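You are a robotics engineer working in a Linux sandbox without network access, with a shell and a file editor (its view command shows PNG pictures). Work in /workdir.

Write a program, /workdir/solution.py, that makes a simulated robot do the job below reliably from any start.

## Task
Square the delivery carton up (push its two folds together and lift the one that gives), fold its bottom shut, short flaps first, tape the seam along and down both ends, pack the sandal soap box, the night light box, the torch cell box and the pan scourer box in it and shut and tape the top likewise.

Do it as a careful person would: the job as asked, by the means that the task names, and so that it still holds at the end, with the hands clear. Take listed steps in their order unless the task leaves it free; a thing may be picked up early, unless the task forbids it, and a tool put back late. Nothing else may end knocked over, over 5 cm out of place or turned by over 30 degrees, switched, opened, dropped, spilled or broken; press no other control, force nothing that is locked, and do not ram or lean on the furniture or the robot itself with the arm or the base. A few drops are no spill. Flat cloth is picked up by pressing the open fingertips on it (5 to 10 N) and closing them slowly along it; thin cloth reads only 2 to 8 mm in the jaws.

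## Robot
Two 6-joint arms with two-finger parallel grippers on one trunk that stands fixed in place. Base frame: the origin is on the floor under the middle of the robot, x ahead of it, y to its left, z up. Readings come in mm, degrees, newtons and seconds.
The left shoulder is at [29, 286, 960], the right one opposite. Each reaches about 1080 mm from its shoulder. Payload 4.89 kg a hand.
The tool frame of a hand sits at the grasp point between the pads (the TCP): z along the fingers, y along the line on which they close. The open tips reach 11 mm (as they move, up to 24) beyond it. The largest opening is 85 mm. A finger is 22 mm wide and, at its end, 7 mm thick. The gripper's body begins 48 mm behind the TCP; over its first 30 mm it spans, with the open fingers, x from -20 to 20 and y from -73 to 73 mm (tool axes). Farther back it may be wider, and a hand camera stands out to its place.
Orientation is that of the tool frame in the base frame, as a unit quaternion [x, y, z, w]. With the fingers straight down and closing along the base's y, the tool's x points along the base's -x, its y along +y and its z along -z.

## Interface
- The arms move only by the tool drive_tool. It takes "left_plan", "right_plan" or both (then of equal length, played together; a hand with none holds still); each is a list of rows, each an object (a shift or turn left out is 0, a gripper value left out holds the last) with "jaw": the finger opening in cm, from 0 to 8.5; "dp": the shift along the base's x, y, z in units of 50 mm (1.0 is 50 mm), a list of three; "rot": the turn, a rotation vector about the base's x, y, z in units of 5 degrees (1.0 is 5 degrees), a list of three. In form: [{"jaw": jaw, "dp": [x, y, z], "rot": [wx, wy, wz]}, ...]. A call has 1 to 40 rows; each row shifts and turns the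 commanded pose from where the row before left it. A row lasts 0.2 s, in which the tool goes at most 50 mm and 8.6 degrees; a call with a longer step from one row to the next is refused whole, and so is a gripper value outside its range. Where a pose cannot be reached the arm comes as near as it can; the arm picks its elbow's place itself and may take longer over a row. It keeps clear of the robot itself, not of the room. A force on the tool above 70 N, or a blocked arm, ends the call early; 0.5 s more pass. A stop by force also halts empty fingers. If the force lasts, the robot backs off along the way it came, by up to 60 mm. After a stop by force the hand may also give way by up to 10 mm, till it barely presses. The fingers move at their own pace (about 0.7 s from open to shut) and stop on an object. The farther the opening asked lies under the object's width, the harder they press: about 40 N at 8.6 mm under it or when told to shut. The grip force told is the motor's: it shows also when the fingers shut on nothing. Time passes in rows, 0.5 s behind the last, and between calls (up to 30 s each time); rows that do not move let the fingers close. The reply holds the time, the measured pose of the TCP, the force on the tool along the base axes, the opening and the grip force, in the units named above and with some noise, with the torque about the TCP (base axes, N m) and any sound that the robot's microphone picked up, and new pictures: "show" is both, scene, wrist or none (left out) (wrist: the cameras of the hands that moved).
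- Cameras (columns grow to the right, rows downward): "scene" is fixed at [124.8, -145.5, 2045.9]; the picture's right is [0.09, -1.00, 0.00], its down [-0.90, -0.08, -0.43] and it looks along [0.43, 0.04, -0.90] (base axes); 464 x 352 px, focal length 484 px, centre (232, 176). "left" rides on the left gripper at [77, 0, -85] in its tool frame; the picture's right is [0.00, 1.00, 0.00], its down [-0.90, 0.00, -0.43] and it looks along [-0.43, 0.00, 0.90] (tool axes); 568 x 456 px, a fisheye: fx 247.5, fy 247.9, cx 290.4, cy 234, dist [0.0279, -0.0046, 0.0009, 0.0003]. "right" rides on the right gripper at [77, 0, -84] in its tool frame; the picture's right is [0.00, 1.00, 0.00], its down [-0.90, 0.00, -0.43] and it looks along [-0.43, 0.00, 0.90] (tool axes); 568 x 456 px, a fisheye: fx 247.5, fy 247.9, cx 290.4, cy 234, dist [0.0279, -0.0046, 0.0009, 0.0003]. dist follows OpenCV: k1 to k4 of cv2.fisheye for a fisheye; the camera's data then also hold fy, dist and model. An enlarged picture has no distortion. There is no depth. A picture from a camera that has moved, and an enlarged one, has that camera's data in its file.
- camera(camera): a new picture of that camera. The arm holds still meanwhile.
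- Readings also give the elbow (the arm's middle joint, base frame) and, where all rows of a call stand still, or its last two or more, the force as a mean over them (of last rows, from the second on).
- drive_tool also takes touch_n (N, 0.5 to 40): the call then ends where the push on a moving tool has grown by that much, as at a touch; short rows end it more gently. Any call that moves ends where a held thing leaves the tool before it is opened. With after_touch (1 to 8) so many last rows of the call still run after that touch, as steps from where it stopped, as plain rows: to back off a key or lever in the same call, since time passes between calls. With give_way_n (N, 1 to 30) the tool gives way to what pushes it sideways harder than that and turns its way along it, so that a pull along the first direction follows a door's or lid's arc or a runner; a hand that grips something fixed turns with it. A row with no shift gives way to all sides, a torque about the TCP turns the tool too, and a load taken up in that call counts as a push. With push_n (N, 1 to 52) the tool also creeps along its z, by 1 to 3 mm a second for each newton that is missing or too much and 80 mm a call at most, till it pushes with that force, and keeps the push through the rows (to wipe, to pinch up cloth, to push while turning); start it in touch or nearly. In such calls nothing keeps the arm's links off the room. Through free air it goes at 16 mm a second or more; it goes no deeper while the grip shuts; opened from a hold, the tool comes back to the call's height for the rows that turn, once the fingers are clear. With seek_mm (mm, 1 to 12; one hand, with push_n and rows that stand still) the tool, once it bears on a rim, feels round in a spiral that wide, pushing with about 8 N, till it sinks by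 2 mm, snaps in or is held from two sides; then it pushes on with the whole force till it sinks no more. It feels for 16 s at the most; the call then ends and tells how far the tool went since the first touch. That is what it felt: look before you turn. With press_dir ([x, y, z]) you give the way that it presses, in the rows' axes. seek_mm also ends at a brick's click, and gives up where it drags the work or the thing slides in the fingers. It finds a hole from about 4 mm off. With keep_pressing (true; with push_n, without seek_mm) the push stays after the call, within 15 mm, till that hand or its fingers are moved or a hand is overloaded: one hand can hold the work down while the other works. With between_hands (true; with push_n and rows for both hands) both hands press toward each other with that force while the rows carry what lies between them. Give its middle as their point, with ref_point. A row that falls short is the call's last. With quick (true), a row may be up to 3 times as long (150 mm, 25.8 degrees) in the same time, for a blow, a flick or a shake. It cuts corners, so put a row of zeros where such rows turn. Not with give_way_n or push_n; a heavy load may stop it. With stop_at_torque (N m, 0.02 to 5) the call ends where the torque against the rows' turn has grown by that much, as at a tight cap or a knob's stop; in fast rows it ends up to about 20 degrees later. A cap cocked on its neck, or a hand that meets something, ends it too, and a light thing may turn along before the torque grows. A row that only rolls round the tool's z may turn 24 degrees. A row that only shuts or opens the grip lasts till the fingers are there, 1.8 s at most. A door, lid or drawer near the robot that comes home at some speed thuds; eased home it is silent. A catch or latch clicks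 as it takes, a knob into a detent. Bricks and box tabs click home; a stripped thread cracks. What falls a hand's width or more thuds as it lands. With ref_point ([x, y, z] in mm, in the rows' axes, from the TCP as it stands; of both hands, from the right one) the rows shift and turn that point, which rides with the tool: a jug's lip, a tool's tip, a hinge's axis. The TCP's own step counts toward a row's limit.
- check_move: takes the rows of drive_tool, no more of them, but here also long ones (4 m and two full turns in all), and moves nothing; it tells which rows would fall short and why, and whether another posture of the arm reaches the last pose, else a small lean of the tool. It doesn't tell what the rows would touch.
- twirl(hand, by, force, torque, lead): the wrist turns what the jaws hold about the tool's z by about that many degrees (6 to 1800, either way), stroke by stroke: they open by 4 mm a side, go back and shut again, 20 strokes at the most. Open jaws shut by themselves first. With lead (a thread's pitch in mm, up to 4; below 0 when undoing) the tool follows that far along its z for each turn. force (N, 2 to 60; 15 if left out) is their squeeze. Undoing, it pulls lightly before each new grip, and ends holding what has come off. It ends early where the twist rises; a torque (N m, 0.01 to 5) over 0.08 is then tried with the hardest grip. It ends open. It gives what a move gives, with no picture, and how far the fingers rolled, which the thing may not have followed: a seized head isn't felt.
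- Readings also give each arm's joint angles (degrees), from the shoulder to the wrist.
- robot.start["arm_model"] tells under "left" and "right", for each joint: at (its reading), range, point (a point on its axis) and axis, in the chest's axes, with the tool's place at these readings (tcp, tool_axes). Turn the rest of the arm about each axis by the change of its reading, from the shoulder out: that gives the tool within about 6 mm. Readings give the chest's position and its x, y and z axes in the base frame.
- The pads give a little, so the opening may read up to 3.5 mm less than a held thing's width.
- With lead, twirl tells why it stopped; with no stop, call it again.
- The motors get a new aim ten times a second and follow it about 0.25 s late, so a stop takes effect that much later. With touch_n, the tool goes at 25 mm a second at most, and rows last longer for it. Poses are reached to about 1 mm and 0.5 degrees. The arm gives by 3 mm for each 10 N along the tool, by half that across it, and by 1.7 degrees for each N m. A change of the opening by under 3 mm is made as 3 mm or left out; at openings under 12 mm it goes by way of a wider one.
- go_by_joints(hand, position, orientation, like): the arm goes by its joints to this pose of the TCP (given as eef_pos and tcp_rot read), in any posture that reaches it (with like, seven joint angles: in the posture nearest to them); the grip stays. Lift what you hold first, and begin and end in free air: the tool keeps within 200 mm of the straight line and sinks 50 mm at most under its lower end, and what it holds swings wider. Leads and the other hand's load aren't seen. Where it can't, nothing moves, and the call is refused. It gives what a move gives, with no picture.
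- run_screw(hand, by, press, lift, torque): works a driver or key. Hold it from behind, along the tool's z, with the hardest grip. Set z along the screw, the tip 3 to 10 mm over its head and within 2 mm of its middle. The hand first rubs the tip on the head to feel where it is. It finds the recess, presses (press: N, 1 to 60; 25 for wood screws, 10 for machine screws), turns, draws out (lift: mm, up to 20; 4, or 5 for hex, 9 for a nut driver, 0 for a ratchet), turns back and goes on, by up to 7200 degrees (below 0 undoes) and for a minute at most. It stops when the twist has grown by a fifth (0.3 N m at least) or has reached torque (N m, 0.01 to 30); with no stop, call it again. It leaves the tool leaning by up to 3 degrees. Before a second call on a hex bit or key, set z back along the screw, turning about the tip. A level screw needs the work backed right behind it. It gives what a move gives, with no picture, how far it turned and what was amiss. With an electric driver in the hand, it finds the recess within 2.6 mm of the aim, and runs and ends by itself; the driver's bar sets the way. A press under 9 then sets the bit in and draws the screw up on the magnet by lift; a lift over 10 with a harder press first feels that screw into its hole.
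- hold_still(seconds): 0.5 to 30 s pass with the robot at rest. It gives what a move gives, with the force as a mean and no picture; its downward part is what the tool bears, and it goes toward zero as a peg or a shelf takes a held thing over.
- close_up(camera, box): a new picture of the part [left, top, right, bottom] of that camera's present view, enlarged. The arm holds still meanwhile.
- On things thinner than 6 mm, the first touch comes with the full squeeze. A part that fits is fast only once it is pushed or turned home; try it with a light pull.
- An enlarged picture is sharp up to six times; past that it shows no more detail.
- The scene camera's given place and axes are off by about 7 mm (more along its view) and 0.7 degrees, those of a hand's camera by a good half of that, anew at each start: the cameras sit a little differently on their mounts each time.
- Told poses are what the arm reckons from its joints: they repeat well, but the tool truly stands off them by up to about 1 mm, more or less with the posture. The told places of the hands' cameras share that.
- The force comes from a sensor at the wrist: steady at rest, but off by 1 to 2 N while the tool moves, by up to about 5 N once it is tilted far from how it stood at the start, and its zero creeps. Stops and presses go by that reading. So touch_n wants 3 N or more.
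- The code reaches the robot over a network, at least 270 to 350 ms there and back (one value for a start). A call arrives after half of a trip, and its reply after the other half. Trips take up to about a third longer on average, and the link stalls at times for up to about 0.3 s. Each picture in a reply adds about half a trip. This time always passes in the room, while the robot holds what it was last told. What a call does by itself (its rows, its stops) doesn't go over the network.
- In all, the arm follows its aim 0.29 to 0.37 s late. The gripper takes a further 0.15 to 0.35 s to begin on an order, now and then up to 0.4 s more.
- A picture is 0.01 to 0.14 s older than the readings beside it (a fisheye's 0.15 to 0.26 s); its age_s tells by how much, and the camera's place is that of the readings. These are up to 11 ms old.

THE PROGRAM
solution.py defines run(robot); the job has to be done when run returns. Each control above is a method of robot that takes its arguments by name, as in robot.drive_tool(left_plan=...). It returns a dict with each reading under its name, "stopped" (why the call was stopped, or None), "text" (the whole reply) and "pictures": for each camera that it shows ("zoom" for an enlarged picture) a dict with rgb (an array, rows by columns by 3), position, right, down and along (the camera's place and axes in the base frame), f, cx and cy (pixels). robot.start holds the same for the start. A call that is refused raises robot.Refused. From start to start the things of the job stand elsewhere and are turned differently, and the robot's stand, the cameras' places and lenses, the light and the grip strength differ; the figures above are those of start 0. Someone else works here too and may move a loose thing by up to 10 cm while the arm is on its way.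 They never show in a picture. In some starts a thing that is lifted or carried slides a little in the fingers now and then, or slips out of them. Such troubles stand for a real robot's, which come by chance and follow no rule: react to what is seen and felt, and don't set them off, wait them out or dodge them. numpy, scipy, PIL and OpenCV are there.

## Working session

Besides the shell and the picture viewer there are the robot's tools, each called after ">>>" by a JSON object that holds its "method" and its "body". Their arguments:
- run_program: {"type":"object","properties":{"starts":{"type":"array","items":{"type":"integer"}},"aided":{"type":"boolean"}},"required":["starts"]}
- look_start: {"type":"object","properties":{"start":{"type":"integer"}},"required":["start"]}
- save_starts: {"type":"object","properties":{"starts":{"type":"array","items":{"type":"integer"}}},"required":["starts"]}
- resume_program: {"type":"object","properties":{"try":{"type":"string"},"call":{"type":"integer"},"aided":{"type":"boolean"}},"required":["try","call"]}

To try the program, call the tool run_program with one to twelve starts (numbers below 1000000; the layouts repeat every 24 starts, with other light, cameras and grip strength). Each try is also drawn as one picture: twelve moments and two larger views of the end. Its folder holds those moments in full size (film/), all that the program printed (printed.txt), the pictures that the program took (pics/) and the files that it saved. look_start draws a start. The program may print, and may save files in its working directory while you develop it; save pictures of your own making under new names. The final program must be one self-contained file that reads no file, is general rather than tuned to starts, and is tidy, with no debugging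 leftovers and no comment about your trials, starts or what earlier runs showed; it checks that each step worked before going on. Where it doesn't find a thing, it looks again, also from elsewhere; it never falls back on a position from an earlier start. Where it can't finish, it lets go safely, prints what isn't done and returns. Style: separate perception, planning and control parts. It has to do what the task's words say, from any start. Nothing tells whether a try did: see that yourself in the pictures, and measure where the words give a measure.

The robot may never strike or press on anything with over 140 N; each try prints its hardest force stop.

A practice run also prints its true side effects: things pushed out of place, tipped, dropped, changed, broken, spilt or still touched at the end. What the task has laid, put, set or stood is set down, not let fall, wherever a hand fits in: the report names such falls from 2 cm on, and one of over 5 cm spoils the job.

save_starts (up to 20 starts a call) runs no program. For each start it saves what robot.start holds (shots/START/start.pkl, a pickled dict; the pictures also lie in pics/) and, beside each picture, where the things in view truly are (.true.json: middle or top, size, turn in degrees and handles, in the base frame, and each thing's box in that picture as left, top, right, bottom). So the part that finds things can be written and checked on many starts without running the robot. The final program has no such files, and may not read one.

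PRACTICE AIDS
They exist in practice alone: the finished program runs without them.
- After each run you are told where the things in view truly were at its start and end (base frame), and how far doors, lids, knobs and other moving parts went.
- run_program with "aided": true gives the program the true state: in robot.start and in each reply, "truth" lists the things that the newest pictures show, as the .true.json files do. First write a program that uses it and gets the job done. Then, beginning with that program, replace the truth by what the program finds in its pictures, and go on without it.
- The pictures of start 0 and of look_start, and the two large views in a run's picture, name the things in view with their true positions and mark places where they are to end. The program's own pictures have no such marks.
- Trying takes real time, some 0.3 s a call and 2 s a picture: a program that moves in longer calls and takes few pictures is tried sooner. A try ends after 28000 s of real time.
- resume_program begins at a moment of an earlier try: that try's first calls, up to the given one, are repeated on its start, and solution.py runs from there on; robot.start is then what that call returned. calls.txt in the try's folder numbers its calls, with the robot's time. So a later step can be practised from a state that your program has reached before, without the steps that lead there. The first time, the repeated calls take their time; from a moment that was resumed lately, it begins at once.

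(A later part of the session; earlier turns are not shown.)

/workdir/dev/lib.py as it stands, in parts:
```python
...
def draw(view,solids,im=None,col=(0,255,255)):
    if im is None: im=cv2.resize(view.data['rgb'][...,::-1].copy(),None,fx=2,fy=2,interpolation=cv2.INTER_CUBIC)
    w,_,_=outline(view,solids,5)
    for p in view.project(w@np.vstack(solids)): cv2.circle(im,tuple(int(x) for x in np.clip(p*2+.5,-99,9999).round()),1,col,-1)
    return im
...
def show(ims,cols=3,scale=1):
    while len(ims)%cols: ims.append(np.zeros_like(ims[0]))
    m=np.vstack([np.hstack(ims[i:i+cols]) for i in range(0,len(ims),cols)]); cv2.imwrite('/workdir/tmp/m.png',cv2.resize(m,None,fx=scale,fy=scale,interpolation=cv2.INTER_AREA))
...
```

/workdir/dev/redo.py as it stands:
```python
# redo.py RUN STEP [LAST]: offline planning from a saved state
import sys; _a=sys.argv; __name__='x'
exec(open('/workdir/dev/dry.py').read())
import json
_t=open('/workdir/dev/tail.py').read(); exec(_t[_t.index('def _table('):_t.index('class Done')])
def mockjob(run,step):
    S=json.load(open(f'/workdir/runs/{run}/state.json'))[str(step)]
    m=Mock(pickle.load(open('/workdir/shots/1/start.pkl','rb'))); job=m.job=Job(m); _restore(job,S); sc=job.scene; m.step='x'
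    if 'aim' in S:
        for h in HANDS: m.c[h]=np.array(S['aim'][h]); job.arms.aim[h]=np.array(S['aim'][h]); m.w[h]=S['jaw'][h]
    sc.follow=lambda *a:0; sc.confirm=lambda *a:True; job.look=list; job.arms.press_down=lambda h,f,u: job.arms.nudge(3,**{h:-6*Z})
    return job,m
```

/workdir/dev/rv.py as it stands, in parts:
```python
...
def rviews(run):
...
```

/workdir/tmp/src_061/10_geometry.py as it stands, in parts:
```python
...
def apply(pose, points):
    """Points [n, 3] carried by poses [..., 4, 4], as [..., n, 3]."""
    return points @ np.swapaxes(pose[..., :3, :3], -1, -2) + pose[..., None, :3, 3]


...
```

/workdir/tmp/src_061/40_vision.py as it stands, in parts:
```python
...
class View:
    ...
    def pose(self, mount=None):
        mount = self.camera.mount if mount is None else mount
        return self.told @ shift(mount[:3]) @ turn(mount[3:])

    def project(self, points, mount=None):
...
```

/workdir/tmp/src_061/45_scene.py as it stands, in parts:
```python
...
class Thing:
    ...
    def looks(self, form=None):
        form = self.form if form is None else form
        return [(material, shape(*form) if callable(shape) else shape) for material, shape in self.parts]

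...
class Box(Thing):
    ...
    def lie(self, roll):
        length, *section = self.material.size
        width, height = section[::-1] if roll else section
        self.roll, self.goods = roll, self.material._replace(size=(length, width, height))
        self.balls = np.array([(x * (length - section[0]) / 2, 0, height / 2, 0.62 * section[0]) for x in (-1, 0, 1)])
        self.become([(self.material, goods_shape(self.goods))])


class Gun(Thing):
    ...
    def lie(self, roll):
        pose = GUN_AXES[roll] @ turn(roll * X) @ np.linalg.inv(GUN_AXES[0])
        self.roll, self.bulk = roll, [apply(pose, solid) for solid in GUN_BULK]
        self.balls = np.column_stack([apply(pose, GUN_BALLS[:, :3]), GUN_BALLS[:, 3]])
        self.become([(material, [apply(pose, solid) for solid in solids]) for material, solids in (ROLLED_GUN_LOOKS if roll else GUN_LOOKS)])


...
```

View /workdir/tmp/m.png

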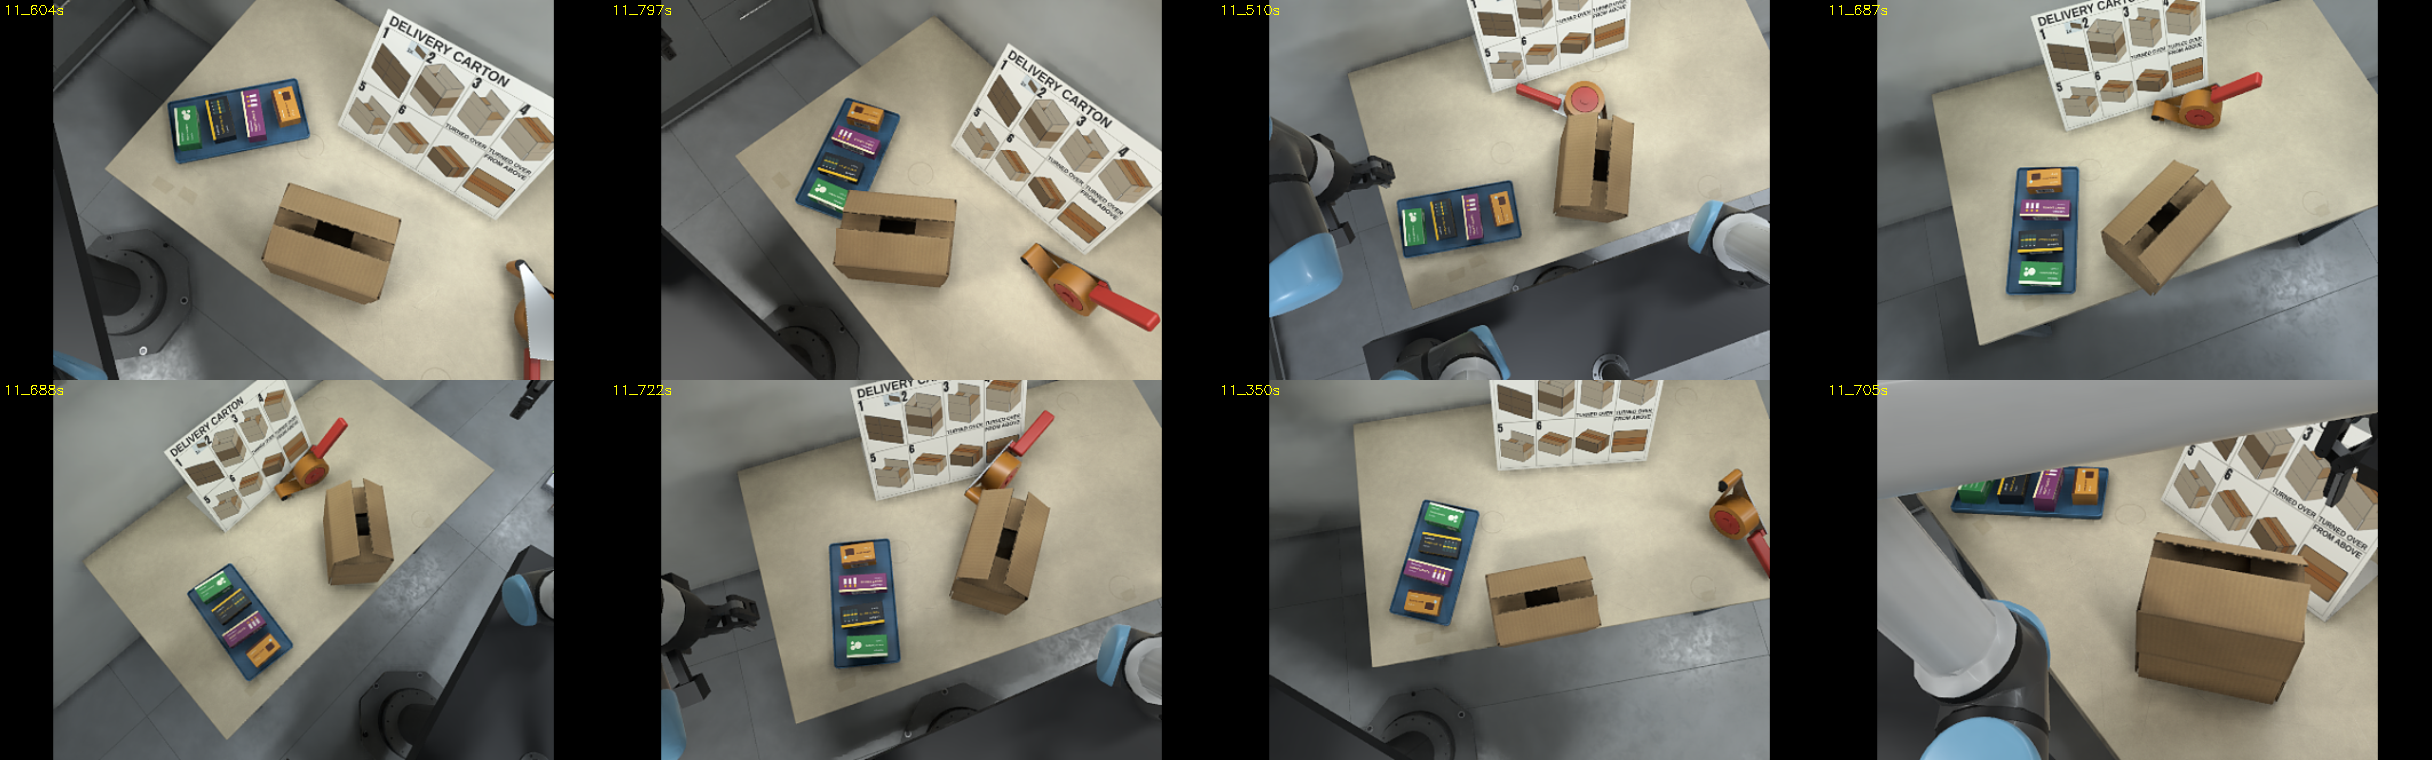

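```bash
cd /workdir; awk '/INJECTED/{f=1} f' runs/062_start72/log.txt | grep -v " cam " | cut -c1-170 | sed -n 8,62p; cat dev/rv.py; cat dev/fallen.py
```

```text
  98 t354 back_off:1909 r6 R[ 958.8 -381.3 1179.9] F[ 0.2  0.4 -0.2] w0/20 
  99 t358 travel:1795 r13 L[ 559.9  120.  1150.3] F[ 0.1  0.3 -0.6] w85/0 R[ 559.7 -440.1 1149.8] F[0.4 0.1 0.4] w85/0 
  102 t362 travel:1795 r14 L[ 579.5    0.2 1089.6] F[ 0.8  0.  -0.2] w85/0 R[ 580.  -339.5 1090.2] F[-0.3  0.   0.7] w85/0 
  105 t370 travel:1795 r26 L[ 579.6   -0.1 1089.9] F[ 0.3  0.1 -0.2] w85/0 R[ 580.6 -361.4 1090.3] F[0.4 0.5 0.1] w85/0 
  108 t375 travel:1795 r14 L[ 430.6  330.  1179.8] F[ 0.6 -0.4 -0.1] w85/0 R[ 805.3 -678.1  936.9] F[0.  0.3 0.2] w85/0 
  110 t381 travel:1795 r26 L[ 777.  -263.1 1019.1] F[0.5 1.3 0.9] w85/0 R[ 691.2 -626.3 1019.5] F[ 0.5  0.2 -0.3] w85/0 
    rediscover tape gun True [ 929.9 -495.8  151.3] 180  
== 5 drop 0 (call 112, t 381)
  113 t399 travel:1795 r26 L[ 430.2  330.1 1180.1] F[0.7 0.4 0. ] w85/0 R[ 929.  -494.8  856.9] F[0.2 0.  0.3] w50/0 
    locate tape gun [ 932.4 -503.8  149.7] share 0.35 moved 10.8 spread [1.7 1.1 0.8] 
    confirm None [ 929.9 -495.8  151.3] []
  115 t402 travel:1795 r7 L[ 430.1  330.2 1180.3] F[ 0.3 -0.6 -0.6] w85/0 R[ 782.9 -589.5  970.6] F[ 0.1 -0.2  0.3] w85/0 
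    locate tape gun [ 928.3 -503.5  149.4] share 0.68 moved 10.8 spread [1.1 0.7 0.6] 
    locate tray [580.2 153.   81. ] share 0.00 moved 0.0 spread [25. 25. 12.] 
    locate torch cell box [542.6 161.5  82.8] share 0.00 moved 0.0 spread [25. 25. 12.] 
    locate sandal soap box [699.2 140.2  83.2] share 0.00 moved 0.0 spread [25. 25. 12.] 
    locate night light box [619.3 142.   78.3] share 0.00 moved 0.0 spread [25. 25. 12.] 
    locate pan scourer box [462.4 167.3  78.5] share 0.00 moved 0.0 spread [25. 25. 12.] 
  117 t405 travel:1795 r7 L[ 430.6  329.9 1180.1] F[ 0.1  0.1 -1. ] w85/0 R[ 927.  -502.5  857. ] F[-0.1 -0.1  0.4] w50/0 
    locate tape gun [ 930.5 -508.3  149.4] share 0.33 moved 5.3 spread [1.7 1.1 0.8] 
    confirm None [ 928.3 -503.5  149.4] []
  119 t408 travel:1795 r7 L[ 430.1  330.2 1180.2] F[ 0.1  0.4 -0.7] w85/0 R[ 783.5 -594.9  970.9] F[ 0.3  0.2 -0.1] w85/0 
    locate tape gun [ 927.8 -508.2  149.3] share 0.63 moved 4.8 spread [1.6 1.  0.7] 
    locate tray [580.2 153.   81. ] share 0.00 moved 0.0 spread [25. 25. 12.] 
    locate torch cell box [542.6 161.5  82.8] share 0.00 moved 0.0 spread [25. 25. 12.] 
    locate sandal soap box [699.2 140.2  83.2] share 0.00 moved 0.0 spread [25. 25. 12.] 
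    locate night light box [619.3 142.   78.3] share 0.00 moved 0.0 spread [25. 25. 12.] 
    locate pan scourer box [462.4 167.3  78.5] share 0.00 moved 0.0 spread [25. 25. 12.] 
  121 t412 travel:1795 r7 L[ 430.   330.2 1180.1] F[ 0.4  0.3 -1.3] w85/0 R[ 926.8 -507.   857.1] F[-0.2  0.3  0.6] w50/0 
    locate tray [580.2 153.   81. ] share 0.00 moved 0.0 spread [25. 25. 12.] 
    locate torch cell box [542.6 161.5  82.8] share 0.00 moved 0.0 spread [25. 25. 12.] 
    locate sandal soap box [699.2 140.2  83.2] share 0.00 moved 0.0 spread [25. 25. 12.] 
    locate night light box [619.3 142.   78.3] share 0.00 moved 0.0 spread [25. 25. 12.] 
    locate pan scourer box [462.4 167.3  78.5] share 0.00 moved 0.0 spread [25. 25. 12.] 
  123 t417 grip_gun:2149 r9 R[ 904.8 -495.   770.9] F[0.4 0.4 0.6] w50/0 
  124 t420 grip_gun:2151 r3 R[ 904.7 -495.1  771.1] F[ 0.1 -0.1  0.8] w22/24 
  125 t424 fetch_gun:2208 r16 R[ 904.6 -495.6  881.4] F[ 0.1 -0.4 -4.1] w22/24 
  126 t434 travel:1795 r40 L[ 444.9  184.  1222.5] F[ 0.2  0.6 -0.2] w50/0 R[ 394.7  -21.8 1223.3] F[ 0.8 -0.2 -3.7] w22/24 
  127 t437 travel:1795 r14 L[ 408.7   31.8 1269.8] F[-0.5  0.4 -1.1] w50/0 R[ 385.5  -29.7 1147.6] F[ 1.2 -0.1 -4. ] w22/24 
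  128 t442 hand_over:2262 r17 L[ 401.6    1.5 1202. ] F[ 0.   0.3 -0.2] w50/0 
  129 t444 hand_over:2263 r3 L[ 401.7    1.6 1202.1] F[-0.3  0.2 -0.1] w0/20 
  130 t447 hand_over:2265 r3 L[ 401.8    1.6 1202.1] F[-0.1 -0.1 -0.3] w50/0 
PRINT Could not drop 0: the fingers missed the tape gun's handle
  131 t448 note_fall:1780 r0 L[ 401.8    1.6 1202.1] F[ 0.1  0.4 -0.1] w50/0 R[ 385.5  -29.8 1147.7] F[ 1.2  0.  -4.2] w22/25 
  132 t451 back_off:1909 r4 R[ 385.3  -30.2 1167.4] F[ 1.3 -0.5 -4.5] w22/24 
  133 t460 travel:1795 r40 L[ 429.6  330.9 1179.9] F[ 0.3 -0.3 -0.2] w50/0 R[ 718.   -59.4 1111.9] F[ 0.8  0.4 -3.9] w22/25 
  134 t470 travel:1795 r38 L[ 429.9  330.7 1179.8] F[-0.2  0.6 -0.2] w50/0 R[ 934.1 -594.3  881. ] F[ 0.2  0.3 -3.8] w22/25 
    in hand gun (array([ 2.6, -0.5, -4.7]), array([ 0.1, -1.9,  0.3]))
  136 t474 put_gun:2184 r8 R[ 940.3 -593.8  792.9] F[ 0.6  0.2 -0.8] w22/25 
  137 t476 put_gun:2185 r12 R[ 940.5 -594.6  776.7] F[ 0.1 -0.3 -0.8] w22/25 stopped in row 9 (right hand): the force on the tool changed by as muc
  138 t478 release:1776 r3 R[ 940.5 -594.6  776.8] F[0.  0.2 0.3] w50/0 
  139 t481 put_gun:2189 r7 R[ 925.6 -615.   867.5] F[ 0.4  0.1 -0.1] w50/0 
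== 5 drop 0 (call 139, t 481)
== 6 drop 1 (call 139, t 481)
  140 t487 travel:1795 r26 L[ 429.8  330.7 1179.8] F[ 0.4  0.1 -0.6] w50/0 R[ 430.1 -559.8 1180.1] F[0.2 0.1 0. ] w50/0 
# run views: V=rviews(run); V[call] -> View (call numbers as in log.txt)
import sys; __name__='x'
exec(open('/workdir/dev/redo.py').read())
exec(open('/workdir/dev/plan.py').read().split('\n',2)[2])
import os
def rviews(run):
    S=json.load(open(f'/workdir/runs/{run}/state.json')); S=S[max(S,key=int)]
    cams={k:Camera() for k in S['cams']}
    for k,(m,h) in S['cams'].items(): cams[k].mount,cams[k].table_hue=np.array(m),np.array(h)
    calls=[int(l.split()[0]) for l in open(f'/workdir/runs/{run}/log.txt') if re.match(r'  \d+ cam ',l)]
    files=[f for f in sorted(glob.glob(f'/workdir/runs/{run}/pics/*.png')) if not os.path.basename(f).startswith('000')]
    files=files[len(files)-len(calls):]
    class L(dict):
        def __missing__(s,c): f=files[calls.index(c)]; s[c]=View(pic(f),cams[f[:-4].split('_')[-1]]); return s[c]
    v=L(); v.calls=calls; return v
def logcalls(run,pat):
    "camera calls that precede log lines matching pat"
    out=[];cur=[];prev=False
    for l in open(f'/workdir/runs/{run}/log.txt'):
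        if re.match(r'  \d+ cam ',l): cur=(cur if prev else [])+[int(l.split()[0])]; prev=True
        else:
            prev=False
            if re.search(pat,l): out.append((cur,l))
    return out
def nums(s): return np.array([float(x) for x in re.findall(r'-?\d+\.?\d*',s)])
def gray(a): return cv2.resize(cv2.cvtColor((a*255).astype(np.uint8),cv2.COLOR_GRAY2BGR),None,fx=2,fy=2)
def toolof(v): return v.told@np.linalg.inv(pose_of([77,0,-84.5],Y,[-0.43,0,0.9]))
exec(open('/workdir/dev/rv.py').read())
ims=[]
for run in _a[1:]:
    V=rviews(run); job,m=mockjob(run,5); sc=job.scene; g=sc.gun
    L=[l for l in open(f'/workdir/runs/{run}/log.txt')]; k=[i for i,l in enumerate(L) if 'rediscover tape' in l][0]; k0=[i for i,l in enumerate(L[:k]) if 'note_fall' in l][-1]
    views=[V[int(l.split()[0])] for l in L[k0:k] if ' cam ' in l]
    S=sc._search; sc._search=lambda *a:(lambda r:(print('   ',g.roll,r.values,'%.2f'%r.share),r)[1])(S(*a))
    t=time.time(); ok=sc.rediscover(g,views); print(run,ok,g.roll,g.place,L[k].split('TRUE')[1].strip(),'%.0fs'%(time.time()-t))
    for v in views[:3]:
        sol=[apply(sc.pose(g),s) for _,ss in g.looks() for s in ss]; im=draw(v,sol); im=draw(v,[apply(sc.pose(g),s) for s in g.bulk],im,(255,0,0)); c=(v.project(apply(sc.pose(g),np.array([[100.,0,30]])))[0]*2).astype(int)
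        ims.append(cv2.getRectSubPix(im,(480,400),(float(c[0]),float(c[1]))))
show(ims,3)
```

```bash
cd /workdir; cat > tmp/v72.py <<'E'
exec(open('/workdir/dev/rv.py').read())
run='062_start72'; V=rviews(run); job,m=mockjob(run,5); sc=job.scene; g=sc.gun
g.lie(180); g.place=np.array([927.8,-508.2,149.3]); ims=[]
for c in (109,111,112,116,120,122,135):
    v=V[c]; sol=[apply(sc.pose(g),s) for _,ss in g.looks() for s in ss]; im=draw(v,sol); cc=(v.project(apply(sc.pose(g),np.array([[80.,0,30]])))[0]*2).astype(int)
    ims.append(cv2.getRectSubPix(im,(480,400),(float(cc[0]),float(cc[1]))) if c<122 else cv2.resize(im,(480,400)))
show(ims,4)
E
OMP_NUM_THREADS=1 python3 tmp/v72.py; grep -n "def mockjob" -A22 dev/*.py | cut -d- -f3- | head -50; grep -n "def show" -A5 dev/*.py | head; grep -n "def why" -A14 dev/*.py | cut -d- -f3-
```

```text
dev/redo.py:6:def mockjob(run,step):
    S=json.load(open(f'/workdir/runs/{run}/state.json'))[str(step)]
    m=Mock(pickle.load(open('/workdir/shots/1/start.pkl','rb'))); job=m.job=Job(m); _restore(job,S); sc=job.scene; m.step='x'
    if 'aim' in S:
        for h in HANDS: m.c[h]=np.array(S['aim'][h]); job.arms.aim[h]=np.array(S['aim'][h]); m.w[h]=S['jaw'][h]
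    sc.follow=lambda *a:0; sc.confirm=lambda *a:True; job.look=list; job.arms.press_down=lambda h,f,u: job.arms.nudge(3,**{h:-6*Z})
    return job,m
dev/lib.py:11:def show(ims,cols=3,scale=1):
dev/lib.py-12-    while len(ims)%cols: ims.append(np.zeros_like(ims[0]))
dev/lib.py-13-    m=np.vstack([np.hstack(ims[i:i+cols]) for i in range(0,len(ims),cols)]); cv2.imwrite('/workdir/tmp/m.png',cv2.resize(m,None,fx=scale,fy=scale,interpolation=cv2.INTER_AREA))
dev/lib.py-14-def survey_views(i,run='023'):
dev/lib.py-15-    cams={h:Camera() for h in HANDS}
dev/lib.py-16-    V=[View(pic(f'/workdir/runs/{run}_start{i}/pics/00{k}_{h}'),cams[h]) for k in(1,2,3) for h in HANDS]
dev/plan.py:16:def why(space,man,frame):
    out={}
    def note(k,v):
        if v<out.get(k,(99,))[0]: out[k]=(round(float(v)),name)
    last={}
    for name,ph in man.phases.items():
        n=max(map(len,ph.values())); B={}
        for h in man.jaws:
            P=ph[h] if h in ph else last[h][None]; last[h]=P[-1]; P=P[np.minimum(np.arange(n),len(P)-1)]
            b=B[h]=arm_body(h,frame@P,man.jaws[h],man.loads.get(h)); r=b.radii+np.pad(LINK_BULGES,(0,len(b.radii)-len(LINK_BULGES)))
            note(h[0]+'room',b.room.min()); note(h[0]+'low',(b.centres[...,2]-r-740)[...,:FINGERS.start].min()); note(h[0]+'own',space.handled.gap(b.centres[...,ARM,:],r[ARM]).min())
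            for t in space.scene.things():
                if t is not space.scene.carton: note(h[0]+':'+t.name[:7],Obstacles([apply(space.scene.pose(t),s) for s in t.solids()]).gap(b.centres,r).min())
        if len(B)==2: note('arms',arms_gap(*B.values(),man.slack).min())
    if man.swept is not None: note('swept',space.others.gap(apply(frame,man.swept))+10)
```

View /workdir/tmp/m.png

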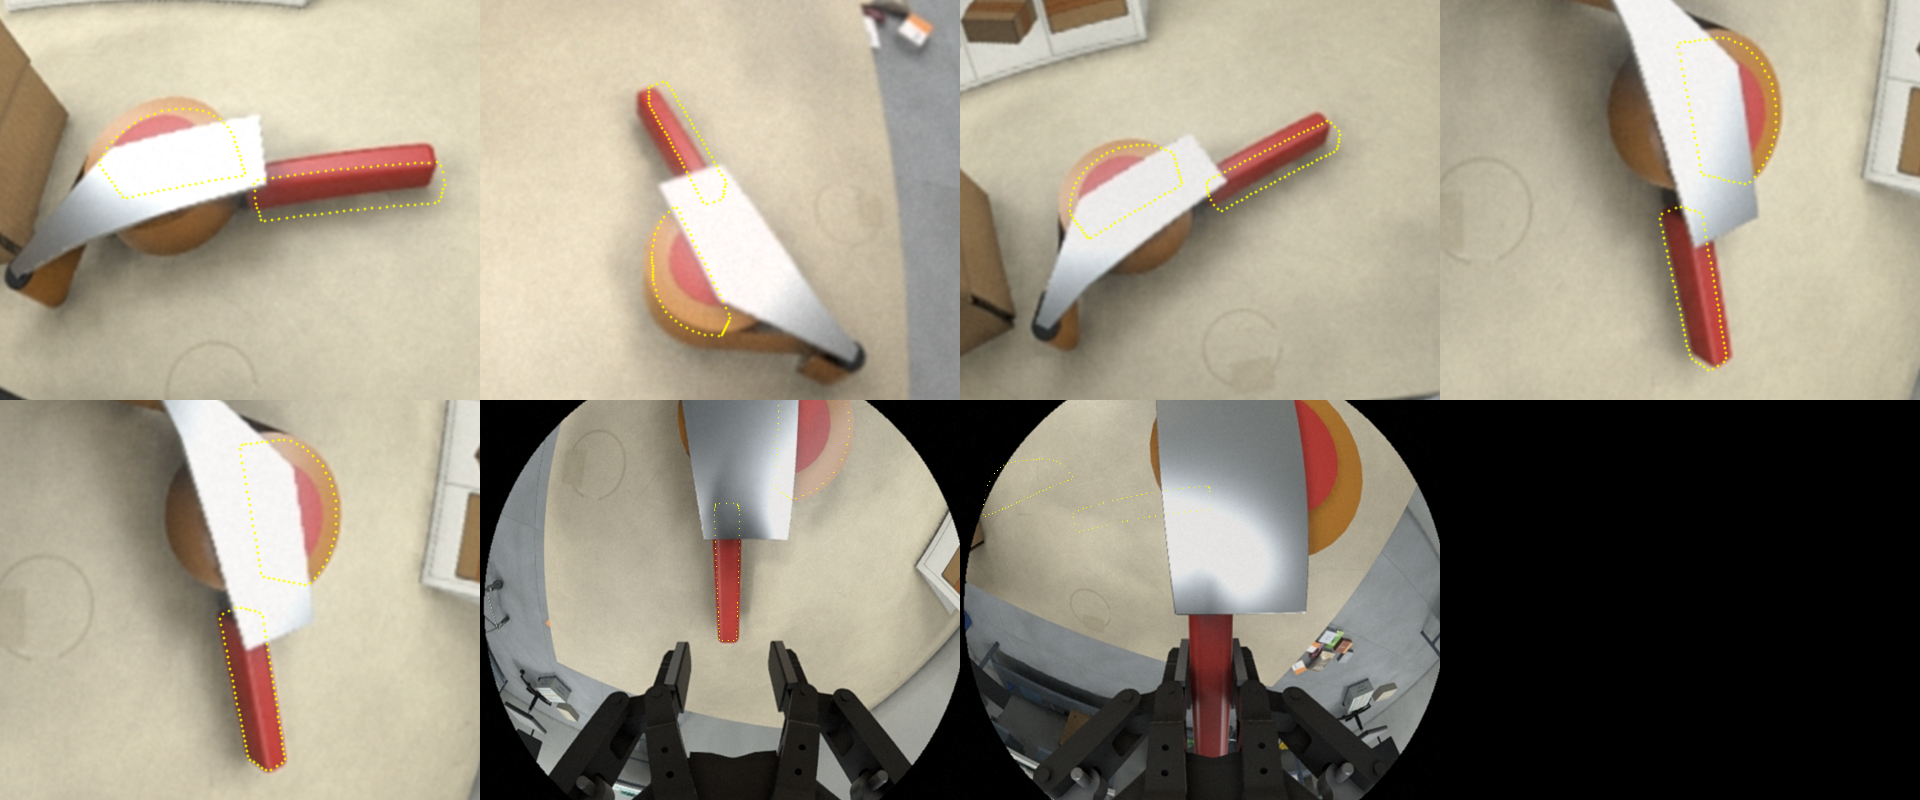

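```bash
cd /workdir; grep -n "GUN_AXES\|\.bulk\|gun\.balls\|thing\.balls\|gun_handling_options\|room_at_gun\|behind_plate" src/*.py dev/*.py | cut -c1-190; sed -n '/^def fit/,/^def [a-z_]*(/p' src/40_vision.py; grep -n "def placed" -A8 src/*.py | cut -d- -f3-; grep -n "PALM" src/20*.py; sed -n '/^def hand_balls/,/^def arms_gap/p' src/20_robot.py
```

```text
src/30_shapes.py:97:GUN_AXES = {roll: shift(height * Z) @ turn(-pitch * Y)
src/45_scene.py:12:        self.name, self.size, self.bulk, self.period = name, size, bulk, period
src/45_scene.py:29:        return self.bulk or self.looks()[0][1]
src/45_scene.py:50:    rolls = tuple(GUN_AXES)
src/45_scene.py:57:        pose = GUN_AXES[roll] @ turn(roll * X) @ np.linalg.inv(GUN_AXES[0])
src/45_scene.py:58:        self.roll, self.bulk = roll, [apply(pose, solid) for solid in GUN_BULK]
src/50_manoeuvres.py:232:def behind_plate(roll):
src/50_manoeuvres.py:234:    return 28 - 30 * GUN_AXES[roll][2, 0]
src/50_manoeuvres.py:246:def gun_handling_options(grips):
src/50_manoeuvres.py:270:    apart = np.linalg.norm(apply(poses, balls[:, :3])[..., None, :] - gun.balls[:, :3], axis=-1)
src/50_manoeuvres.py:271:    return (apart > balls[:, 3:] + gun.balls[:, 3]).all()
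src/50_manoeuvres.py:275:    return apply(frames, np.vstack(gun.bulk) * (X + Y) - ROOT * Z).reshape(-1, 3)
src/50_manoeuvres.py:281:    neck = behind_plate(gun.roll)
src/50_manoeuvres.py:284:        taking, = gun_handling_options([grip])
src/50_manoeuvres.py:294:    options, over_hub = [], gun.balls[np.argmax(gun.balls[:, 3]), :3] * [1, 1, 1.25]
src/70_job.py:73:        loads = {hand: load_of(hold.thing.balls, hold.grip) for hand, hold in self.held.items()}
src/70_job.py:441:        plan = self.grip_gun(lambda: gun_handling_options([TAPING_GRIP]))
src/70_job.py:481:        fit_for_rest = [grip for grip in fetching_grips(behind_plate(0)) if self.room_at_gun([grip], rest) > 0] or [TAPING_GRIP]
src/70_job.py:483:            along = behind_plate(gun.roll) - 5 * (self.failures > 0)
src/70_job.py:485:            if self.room_at_gun(grips, gun.place) >= 3:
src/70_job.py:488:        plan = self.grip_gun(lambda: gun_handling_options(grips))
src/70_job.py:527:        grip = GUN_AXES[0] @ np.linalg.inv(GUN_AXES[gun.roll]) @ self.held["right"].grip
src/70_job.py:565:        self.slide_gun(self.find_place(gun, places, gun.bulk, [[gun_handling_options(grips)]], gap, sliding))
src/70_job.py:573:    def room_at_gun(self, grips, place):
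src/70_job.py:574:        return self.space(self.scene.gun).room_for([gun_handling_options(grips)], planar(place, self.scene.height))
src/70_job.py:578:        if self.room_at_gun([TAPING_GRIP], self.scene.gun.place) < 3:
dev/fallen.py:10:        sol=[apply(sc.pose(g),s) for _,ss in g.looks() for s in ss]; im=draw(v,sol); im=draw(v,[apply(sc.pose(g),s) for s in g.bulk],im,(255,0,0)); c=(v.project(apply(sc.pos
dev/falltest.py:12:            p=place(job.reserved['rest']); pts=apply(planar(p,740),np.vstack(g.bulk))
def fit(views, parts, start, sigma, reaches=(12, 8, 5, 3, 3), calibrate=False):
    """Refine a shape's values so that its outline lies on the edges in the views.

    `parts` is a list of (material, function from the values to solids); `sigma` says how far the
    values may stray from `start`. With `calibrate` the cameras' mounts are fitted too. Returns the
    values, the share of the visible outline that was met in the better views, and the values' spread.
    """
    cameras = list(dict.fromkeys(view.camera for view in views)) if calibrate else []
    count = len(start)
    prior = np.r_[start, np.zeros(6 * len(cameras))]
    sigma = np.r_[sigma, [3, 3, 4, 0.4, 0.4, 0.4] * len(cameras)]
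    values = np.concatenate([start] + [camera.mount for camera in cameras]).astype(float)
    for reach in reaches:
        marks, visible = [], dict.fromkeys(views, 0)
        for (k, (material, shape)), view in itertools.product(enumerate(parts), views):
            solids = shape(values[:count])
            weights, tangents, outwards = outline(view, solids, 7)
            edge, normal, found, seen = find_edges(view, material, weights @ np.vstack(solids), tangents, outwards, reach)
            marks.append((k, view, weights[found], edge[found], normal[found]))
            visible[view] += (seen | found).sum()

        def residuals(trial):
            corners = [np.vstack(shape(trial[:count])) for _, shape in parts]
            mounts = dict(zip(cameras, trial[count:].reshape(-1, 6)))
            return np.concatenate([dot(view.project(weights @ corners[k], mounts.get(view.camera)) - edge, normal)
                                   for k, view, weights, edge, normal in marks])

        miss = residuals(values)
        slope = np.column_stack([(residuals(values + step) - miss) / 0.05 for step in 0.05 * np.eye(len(values))])
        change = np.zeros(len(values))
        for _ in range(4):
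            trust = 0.25 / (1 + ((miss + slope @ change) / (0.4 + 0.15 * reach)) ** 2)
            information = slope.T @ (trust[:, None] * slope) + np.diag(1 / sigma ** 2)
            change = np.linalg.solve(information, (prior - values) / sigma ** 2 - slope.T @ (trust * miss))
        values = values + change
        for camera, mount in zip(cameras, values[count:].reshape(-1, 6)):
            camera.mount = mount
    sources = np.array([view for _, view, weights, _, _ in marks for _ in weights])
    met = Counter(sources[abs(miss + slope @ change) < 1.5])
    telling = sorted(views, key=lambda view: -met[view])[:max(2, (len(views) + 1) // 2)]
    share = sum(met[view] for view in telling) / max(sum(visible[view] for view in telling), 20)
    return Fit(values[:count], share, np.sqrt(np.diag(np.linalg.inv(information)))[:count])


def placed(shape, height):
src/40_vision.py:260:def placed(shape, height):
    """A function from (x, y, yaw, further values of the shape) to its solids in the base frame."""
    def solids(values):
        pose = planar(values[:3], height)
        return [apply(pose, solid) for solid in (shape(*values[3:]) if callable(shape) else shape)]
    return solids


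# The table as a map of cells, seen from above.
62:PALM = np.array([(0, 0, -258, 41), (0, 0, -200, 41), (0, 0, -140, 40), (0, 0, -85, 28),  # with the wrist and the camera
69:    balls = list(PALM)
def hand_balls(jaw):
    """The hand with its fingers, as rows of x, y, z, radius in the tool frame."""
    balls = list(PALM)
    for depth, out, radius in ((-65, 42 + jaw / 7, 20), (-32, jaw / 2 + 15, 16), (-8, jaw / 2 + 5, 12),
                               (tip_length(jaw) - 10, jaw / 2 + 3, 11)):
        balls += [(0, out, depth, radius), (0, -out, depth, radius)]
    return np.array(balls, float)


def ball_gaps(a, b, part_a=slice(None), part_b=slice(None)):
    """The gaps between the balls of two bodies (or of parts of them)."""
    pa, pb = a.centres[..., part_a, :], b.centres[..., part_b, :]
    squared = dot(pa, pa)[..., None] + dot(pb, pb)[..., None, :] - 2 * pa @ np.swapaxes(pb, -1, -2)
    return np.sqrt(np.maximum(squared, 0)) - a.radii[part_a, None] - b.radii[part_b]


def arms_gap(a, b, slack=0):
```

```bash
cd /workdir; sed -n 1,135p src/55_planner.py
```

```text
# ======================================================================================
# Planning: clearances, the choice of manoeuvres and places, and routes through free air
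# ======================================================================================
AMPLE, SCANT = 25.0, 8.0
DETOURS = np.array([(0, 0, 70), (0, 0, 160), (-130, 0, 50)])
LOADED_DETOURS = grid((0, 70, 140), [0], (-40, 20, 80))
Roadmap = namedtuple("Roadmap", "ends moves lengths remaining")
REST = {"left": pose_of([430, 330, 1180], -X, -Z), "right": pose_of([430, -560, 1180], -X, -Z)}


class Obstacles:
    """Convex solids as their faces' planes."""

    def __init__(self, solids):
        faces = [np.unique(ConvexHull(solid).equations.round(3), axis=0) for solid in solids]
        most = max(map(len, faces), default=1)
        no_face = np.array([[0, 0, 0, -999]] * most)
        padded = [np.vstack([f, no_face[len(f):]]) for f in faces + [-no_face[:1]]]
        self.planes = np.array(padded, np.float32)

    def _beyond(self, centres):
        beyond = centres.astype(np.float32) @ self.planes[..., :3].reshape(-1, 3).T + self.planes[..., 3].ravel()
        return beyond.reshape(*centres.shape[:-1], *self.planes.shape[:2])

    def gaps(self, centres, radii=0.0):
        """The gaps of balls [..., n, 3] to the solids; on the safe side by their edges."""
        return self._beyond(centres).max(-1).min(-1) - radii

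    def true_gaps(self, centres, radii):
        """The same without that reserve, where all solids are blocks."""
        return np.linalg.norm(np.maximum(self._beyond(centres), 0), axis=-1).min(-1) - radii

    def gap(self, centres, radii=0.0):
        return self.gaps(centres, radii).min(-1)


class Space:
    """The room as it is believed to be. `handled` may be touched by the hands; `absent` is not there."""

    def __init__(self, scene, handled=None, reserved=(), absent=()):
        def solids(things):
            return [apply(scene.pose(thing), solid) for thing in things for solid in thing.solids()]

        def rooted(solid):
            return np.vstack([solid, solid[solid[:, 2] < scene.height + 1] - 2 * ROOT * Z])

        present = [thing for thing in scene.things() if thing not in absent]
        self.scene, self.idle = scene, {hand: arm_body(hand, REST[hand], 85) for hand in HANDS}
        self.handled = Obstacles(solids([thing for thing in present if thing is handled]))
        self.others = Obstacles(map(rooted, solids([thing for thing in present if thing is not handled]) + list(reserved)))

    def gaps(self, body, touching=False):
        """The gaps of an arm's balls to the things and the table, which the fingers may be `touching`."""
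        radii = body.radii + np.pad(LINK_BULGES, (0, len(body.radii) - len(LINK_BULGES)))
        gaps = body.centres[..., 2] - radii - self.scene.height
        if touching:
            gaps[..., FINGERS.start:] = np.inf
        gaps[..., ARM] = np.minimum(gaps[..., ARM], self.handled.true_gaps(body.centres[..., ARM, :], radii[ARM]))
        return np.minimum(gaps, self.others.gaps(body.centres, radii))

    def margin(self, body, touching=False, snug=0):
        gaps = self.gaps(body, touching)
        gaps[..., FINGERS] += snug
        return np.minimum(body.room, gaps.min(-1))

    def margins(self, manoeuvre, frames):
        """How much room a manoeuvre leaves when it is done in each of the frames [n, 4, 4]."""
        keys = {hand: [] for hand in manoeuvre.jaws}
        for phase, share in itertools.product(manoeuvre.phases.values(), (0, 0.35, 0.7, 1)):
            if share == 1 or max(map(len, phase.values())) > (3 if share else 1):
                for hand, poses in keys.items():
                    poses.append(phase[hand][round(share * (len(phase[hand]) - 1))] if hand in phase else poses[-1])
        bodies = [arm_body(hand, frames[:, None] @ np.array(poses), manoeuvre.jaws[hand], manoeuvre.loads.get(hand))
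                  for hand, poses in keys.items()]
        margins = [self.margin(body, True, manoeuvre.snug).min(-1) for body in bodies]
        margins += [180 - abs(np.diff(body.joints, axis=-2)).max((-1, -2), initial=0) for body in bodies]
        idle = [self.idle[hand] for hand in HANDS if hand not in keys]
        margins.append(arms_gap(*bodies, *idle, manoeuvre.slack).min(-1))
        if manoeuvre.swept is not None:
            margins.append(self.others.gap(apply(frames, manoeuvre.swept)) + 10)
        for hand, poses in manoeuvre.phases.get("carry", {}).items():
            way, half_size = manoeuvre.borne
            margins.append(links_gap(hand, frames[:, None] @ poses, frames[:, None] @ way, half_size).min(-1))
        return np.minimum.reduce(margins)

    def best(self, options, frame, now=None, whim=0):
        """The roomiest option, carried into the base frame, and its margin. Of equals, the one nearest to `now`.

        Options that leave up to `whim` less room get a chance too.
        """
        def effort(option):
            hover = option.phases["hover"]
            return sum(abs(inverse_kinematics(hand, frame @ hover[hand][0])[0] - inverse_kinematics(hand, now[hand])[0]).max()
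                       for hand in hover) if now else 0

        margins = [self.margins(option, frame[None])[0] for option in options]
        merits = [min(margin, AMPLE) + min(margin, SCANT) - option.cost - 0.03 * effort(option) - k * min(0.15, 5 / len(options))
                  for k, (margin, option) in enumerate(zip(margins, options))]
        k = np.argmax(merits + np.random.default_rng(whim).uniform(0, whim, len(options)))
        phases = {name: {hand: frame @ poses for hand, poses in phase.items()} for name, phase in options[k].phases.items()}
        return options[k]._replace(phases=phases), margins[k]

    def paired(self, steps, frame):
        """Two-handed options, made of the roomiest of each hand's."""
        tops = [sorted(options, key=lambda option: option.cost - min(self.margins(option, frame[None])[0], AMPLE))[:2]
                for options in steps]
        return [joined(*pair) for pair in itertools.product(*tops)]

    def room_for(self, steps, frame):
        margins = [[self.margins(option, frame[None])[0] for option in options] for options in steps]
        return min((max(of_step, default=-math.inf) for of_step in margins), default=math.inf)

    def ranked_places(self, places, solids, steps, gap):
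        """Of `places`, listed by preference, those where a shape stands free and all steps can be done, best first.

        A step is a list of options. Yields places with their margins.
        """
        outline_points = np.vstack([np.vstack(solids)] + [(solid + np.roll(solid, k, 0)) / 2 for solid in solids for k in (1, 2, 4)])
        frames = planar(places, self.scene.height)
        footing = AMPLE + np.minimum(self.scene.room_on_table(apply(frames, np.vstack(solids))).min(-1) - 5, 0) / 2.5
        places, frames, footing = (values[footing > 0] for values in (places, frames, footing))
        later = []
        for first in range(0, len(places), 150):
            chunk = slice(first, first + 150)
            margins = np.minimum(self.others.gap(apply(frames[chunk], outline_points)) - gap + AMPLE / 2, footing[chunk])
            for options in steps:
                reached = np.full(len(margins), -999.0)
                for option in options:
                    wanting = (margins > 0) & (reached < margins)
                    if wanting.any():
                        reached[wanting] = np.maximum(reached[wanting], self.margins(option, frames[chunk][wanting]))
                margins = np.minimum(margins, reached)
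            yield from ((place, margin) for place, margin in zip(places[chunk], margins) if margin >= AMPLE)
            later += [(place, margin) for place, margin in zip(places[chunk], margins) if 0 < margin < AMPLE]
        yield from sorted(later, key=lambda entry: -entry[1])
```

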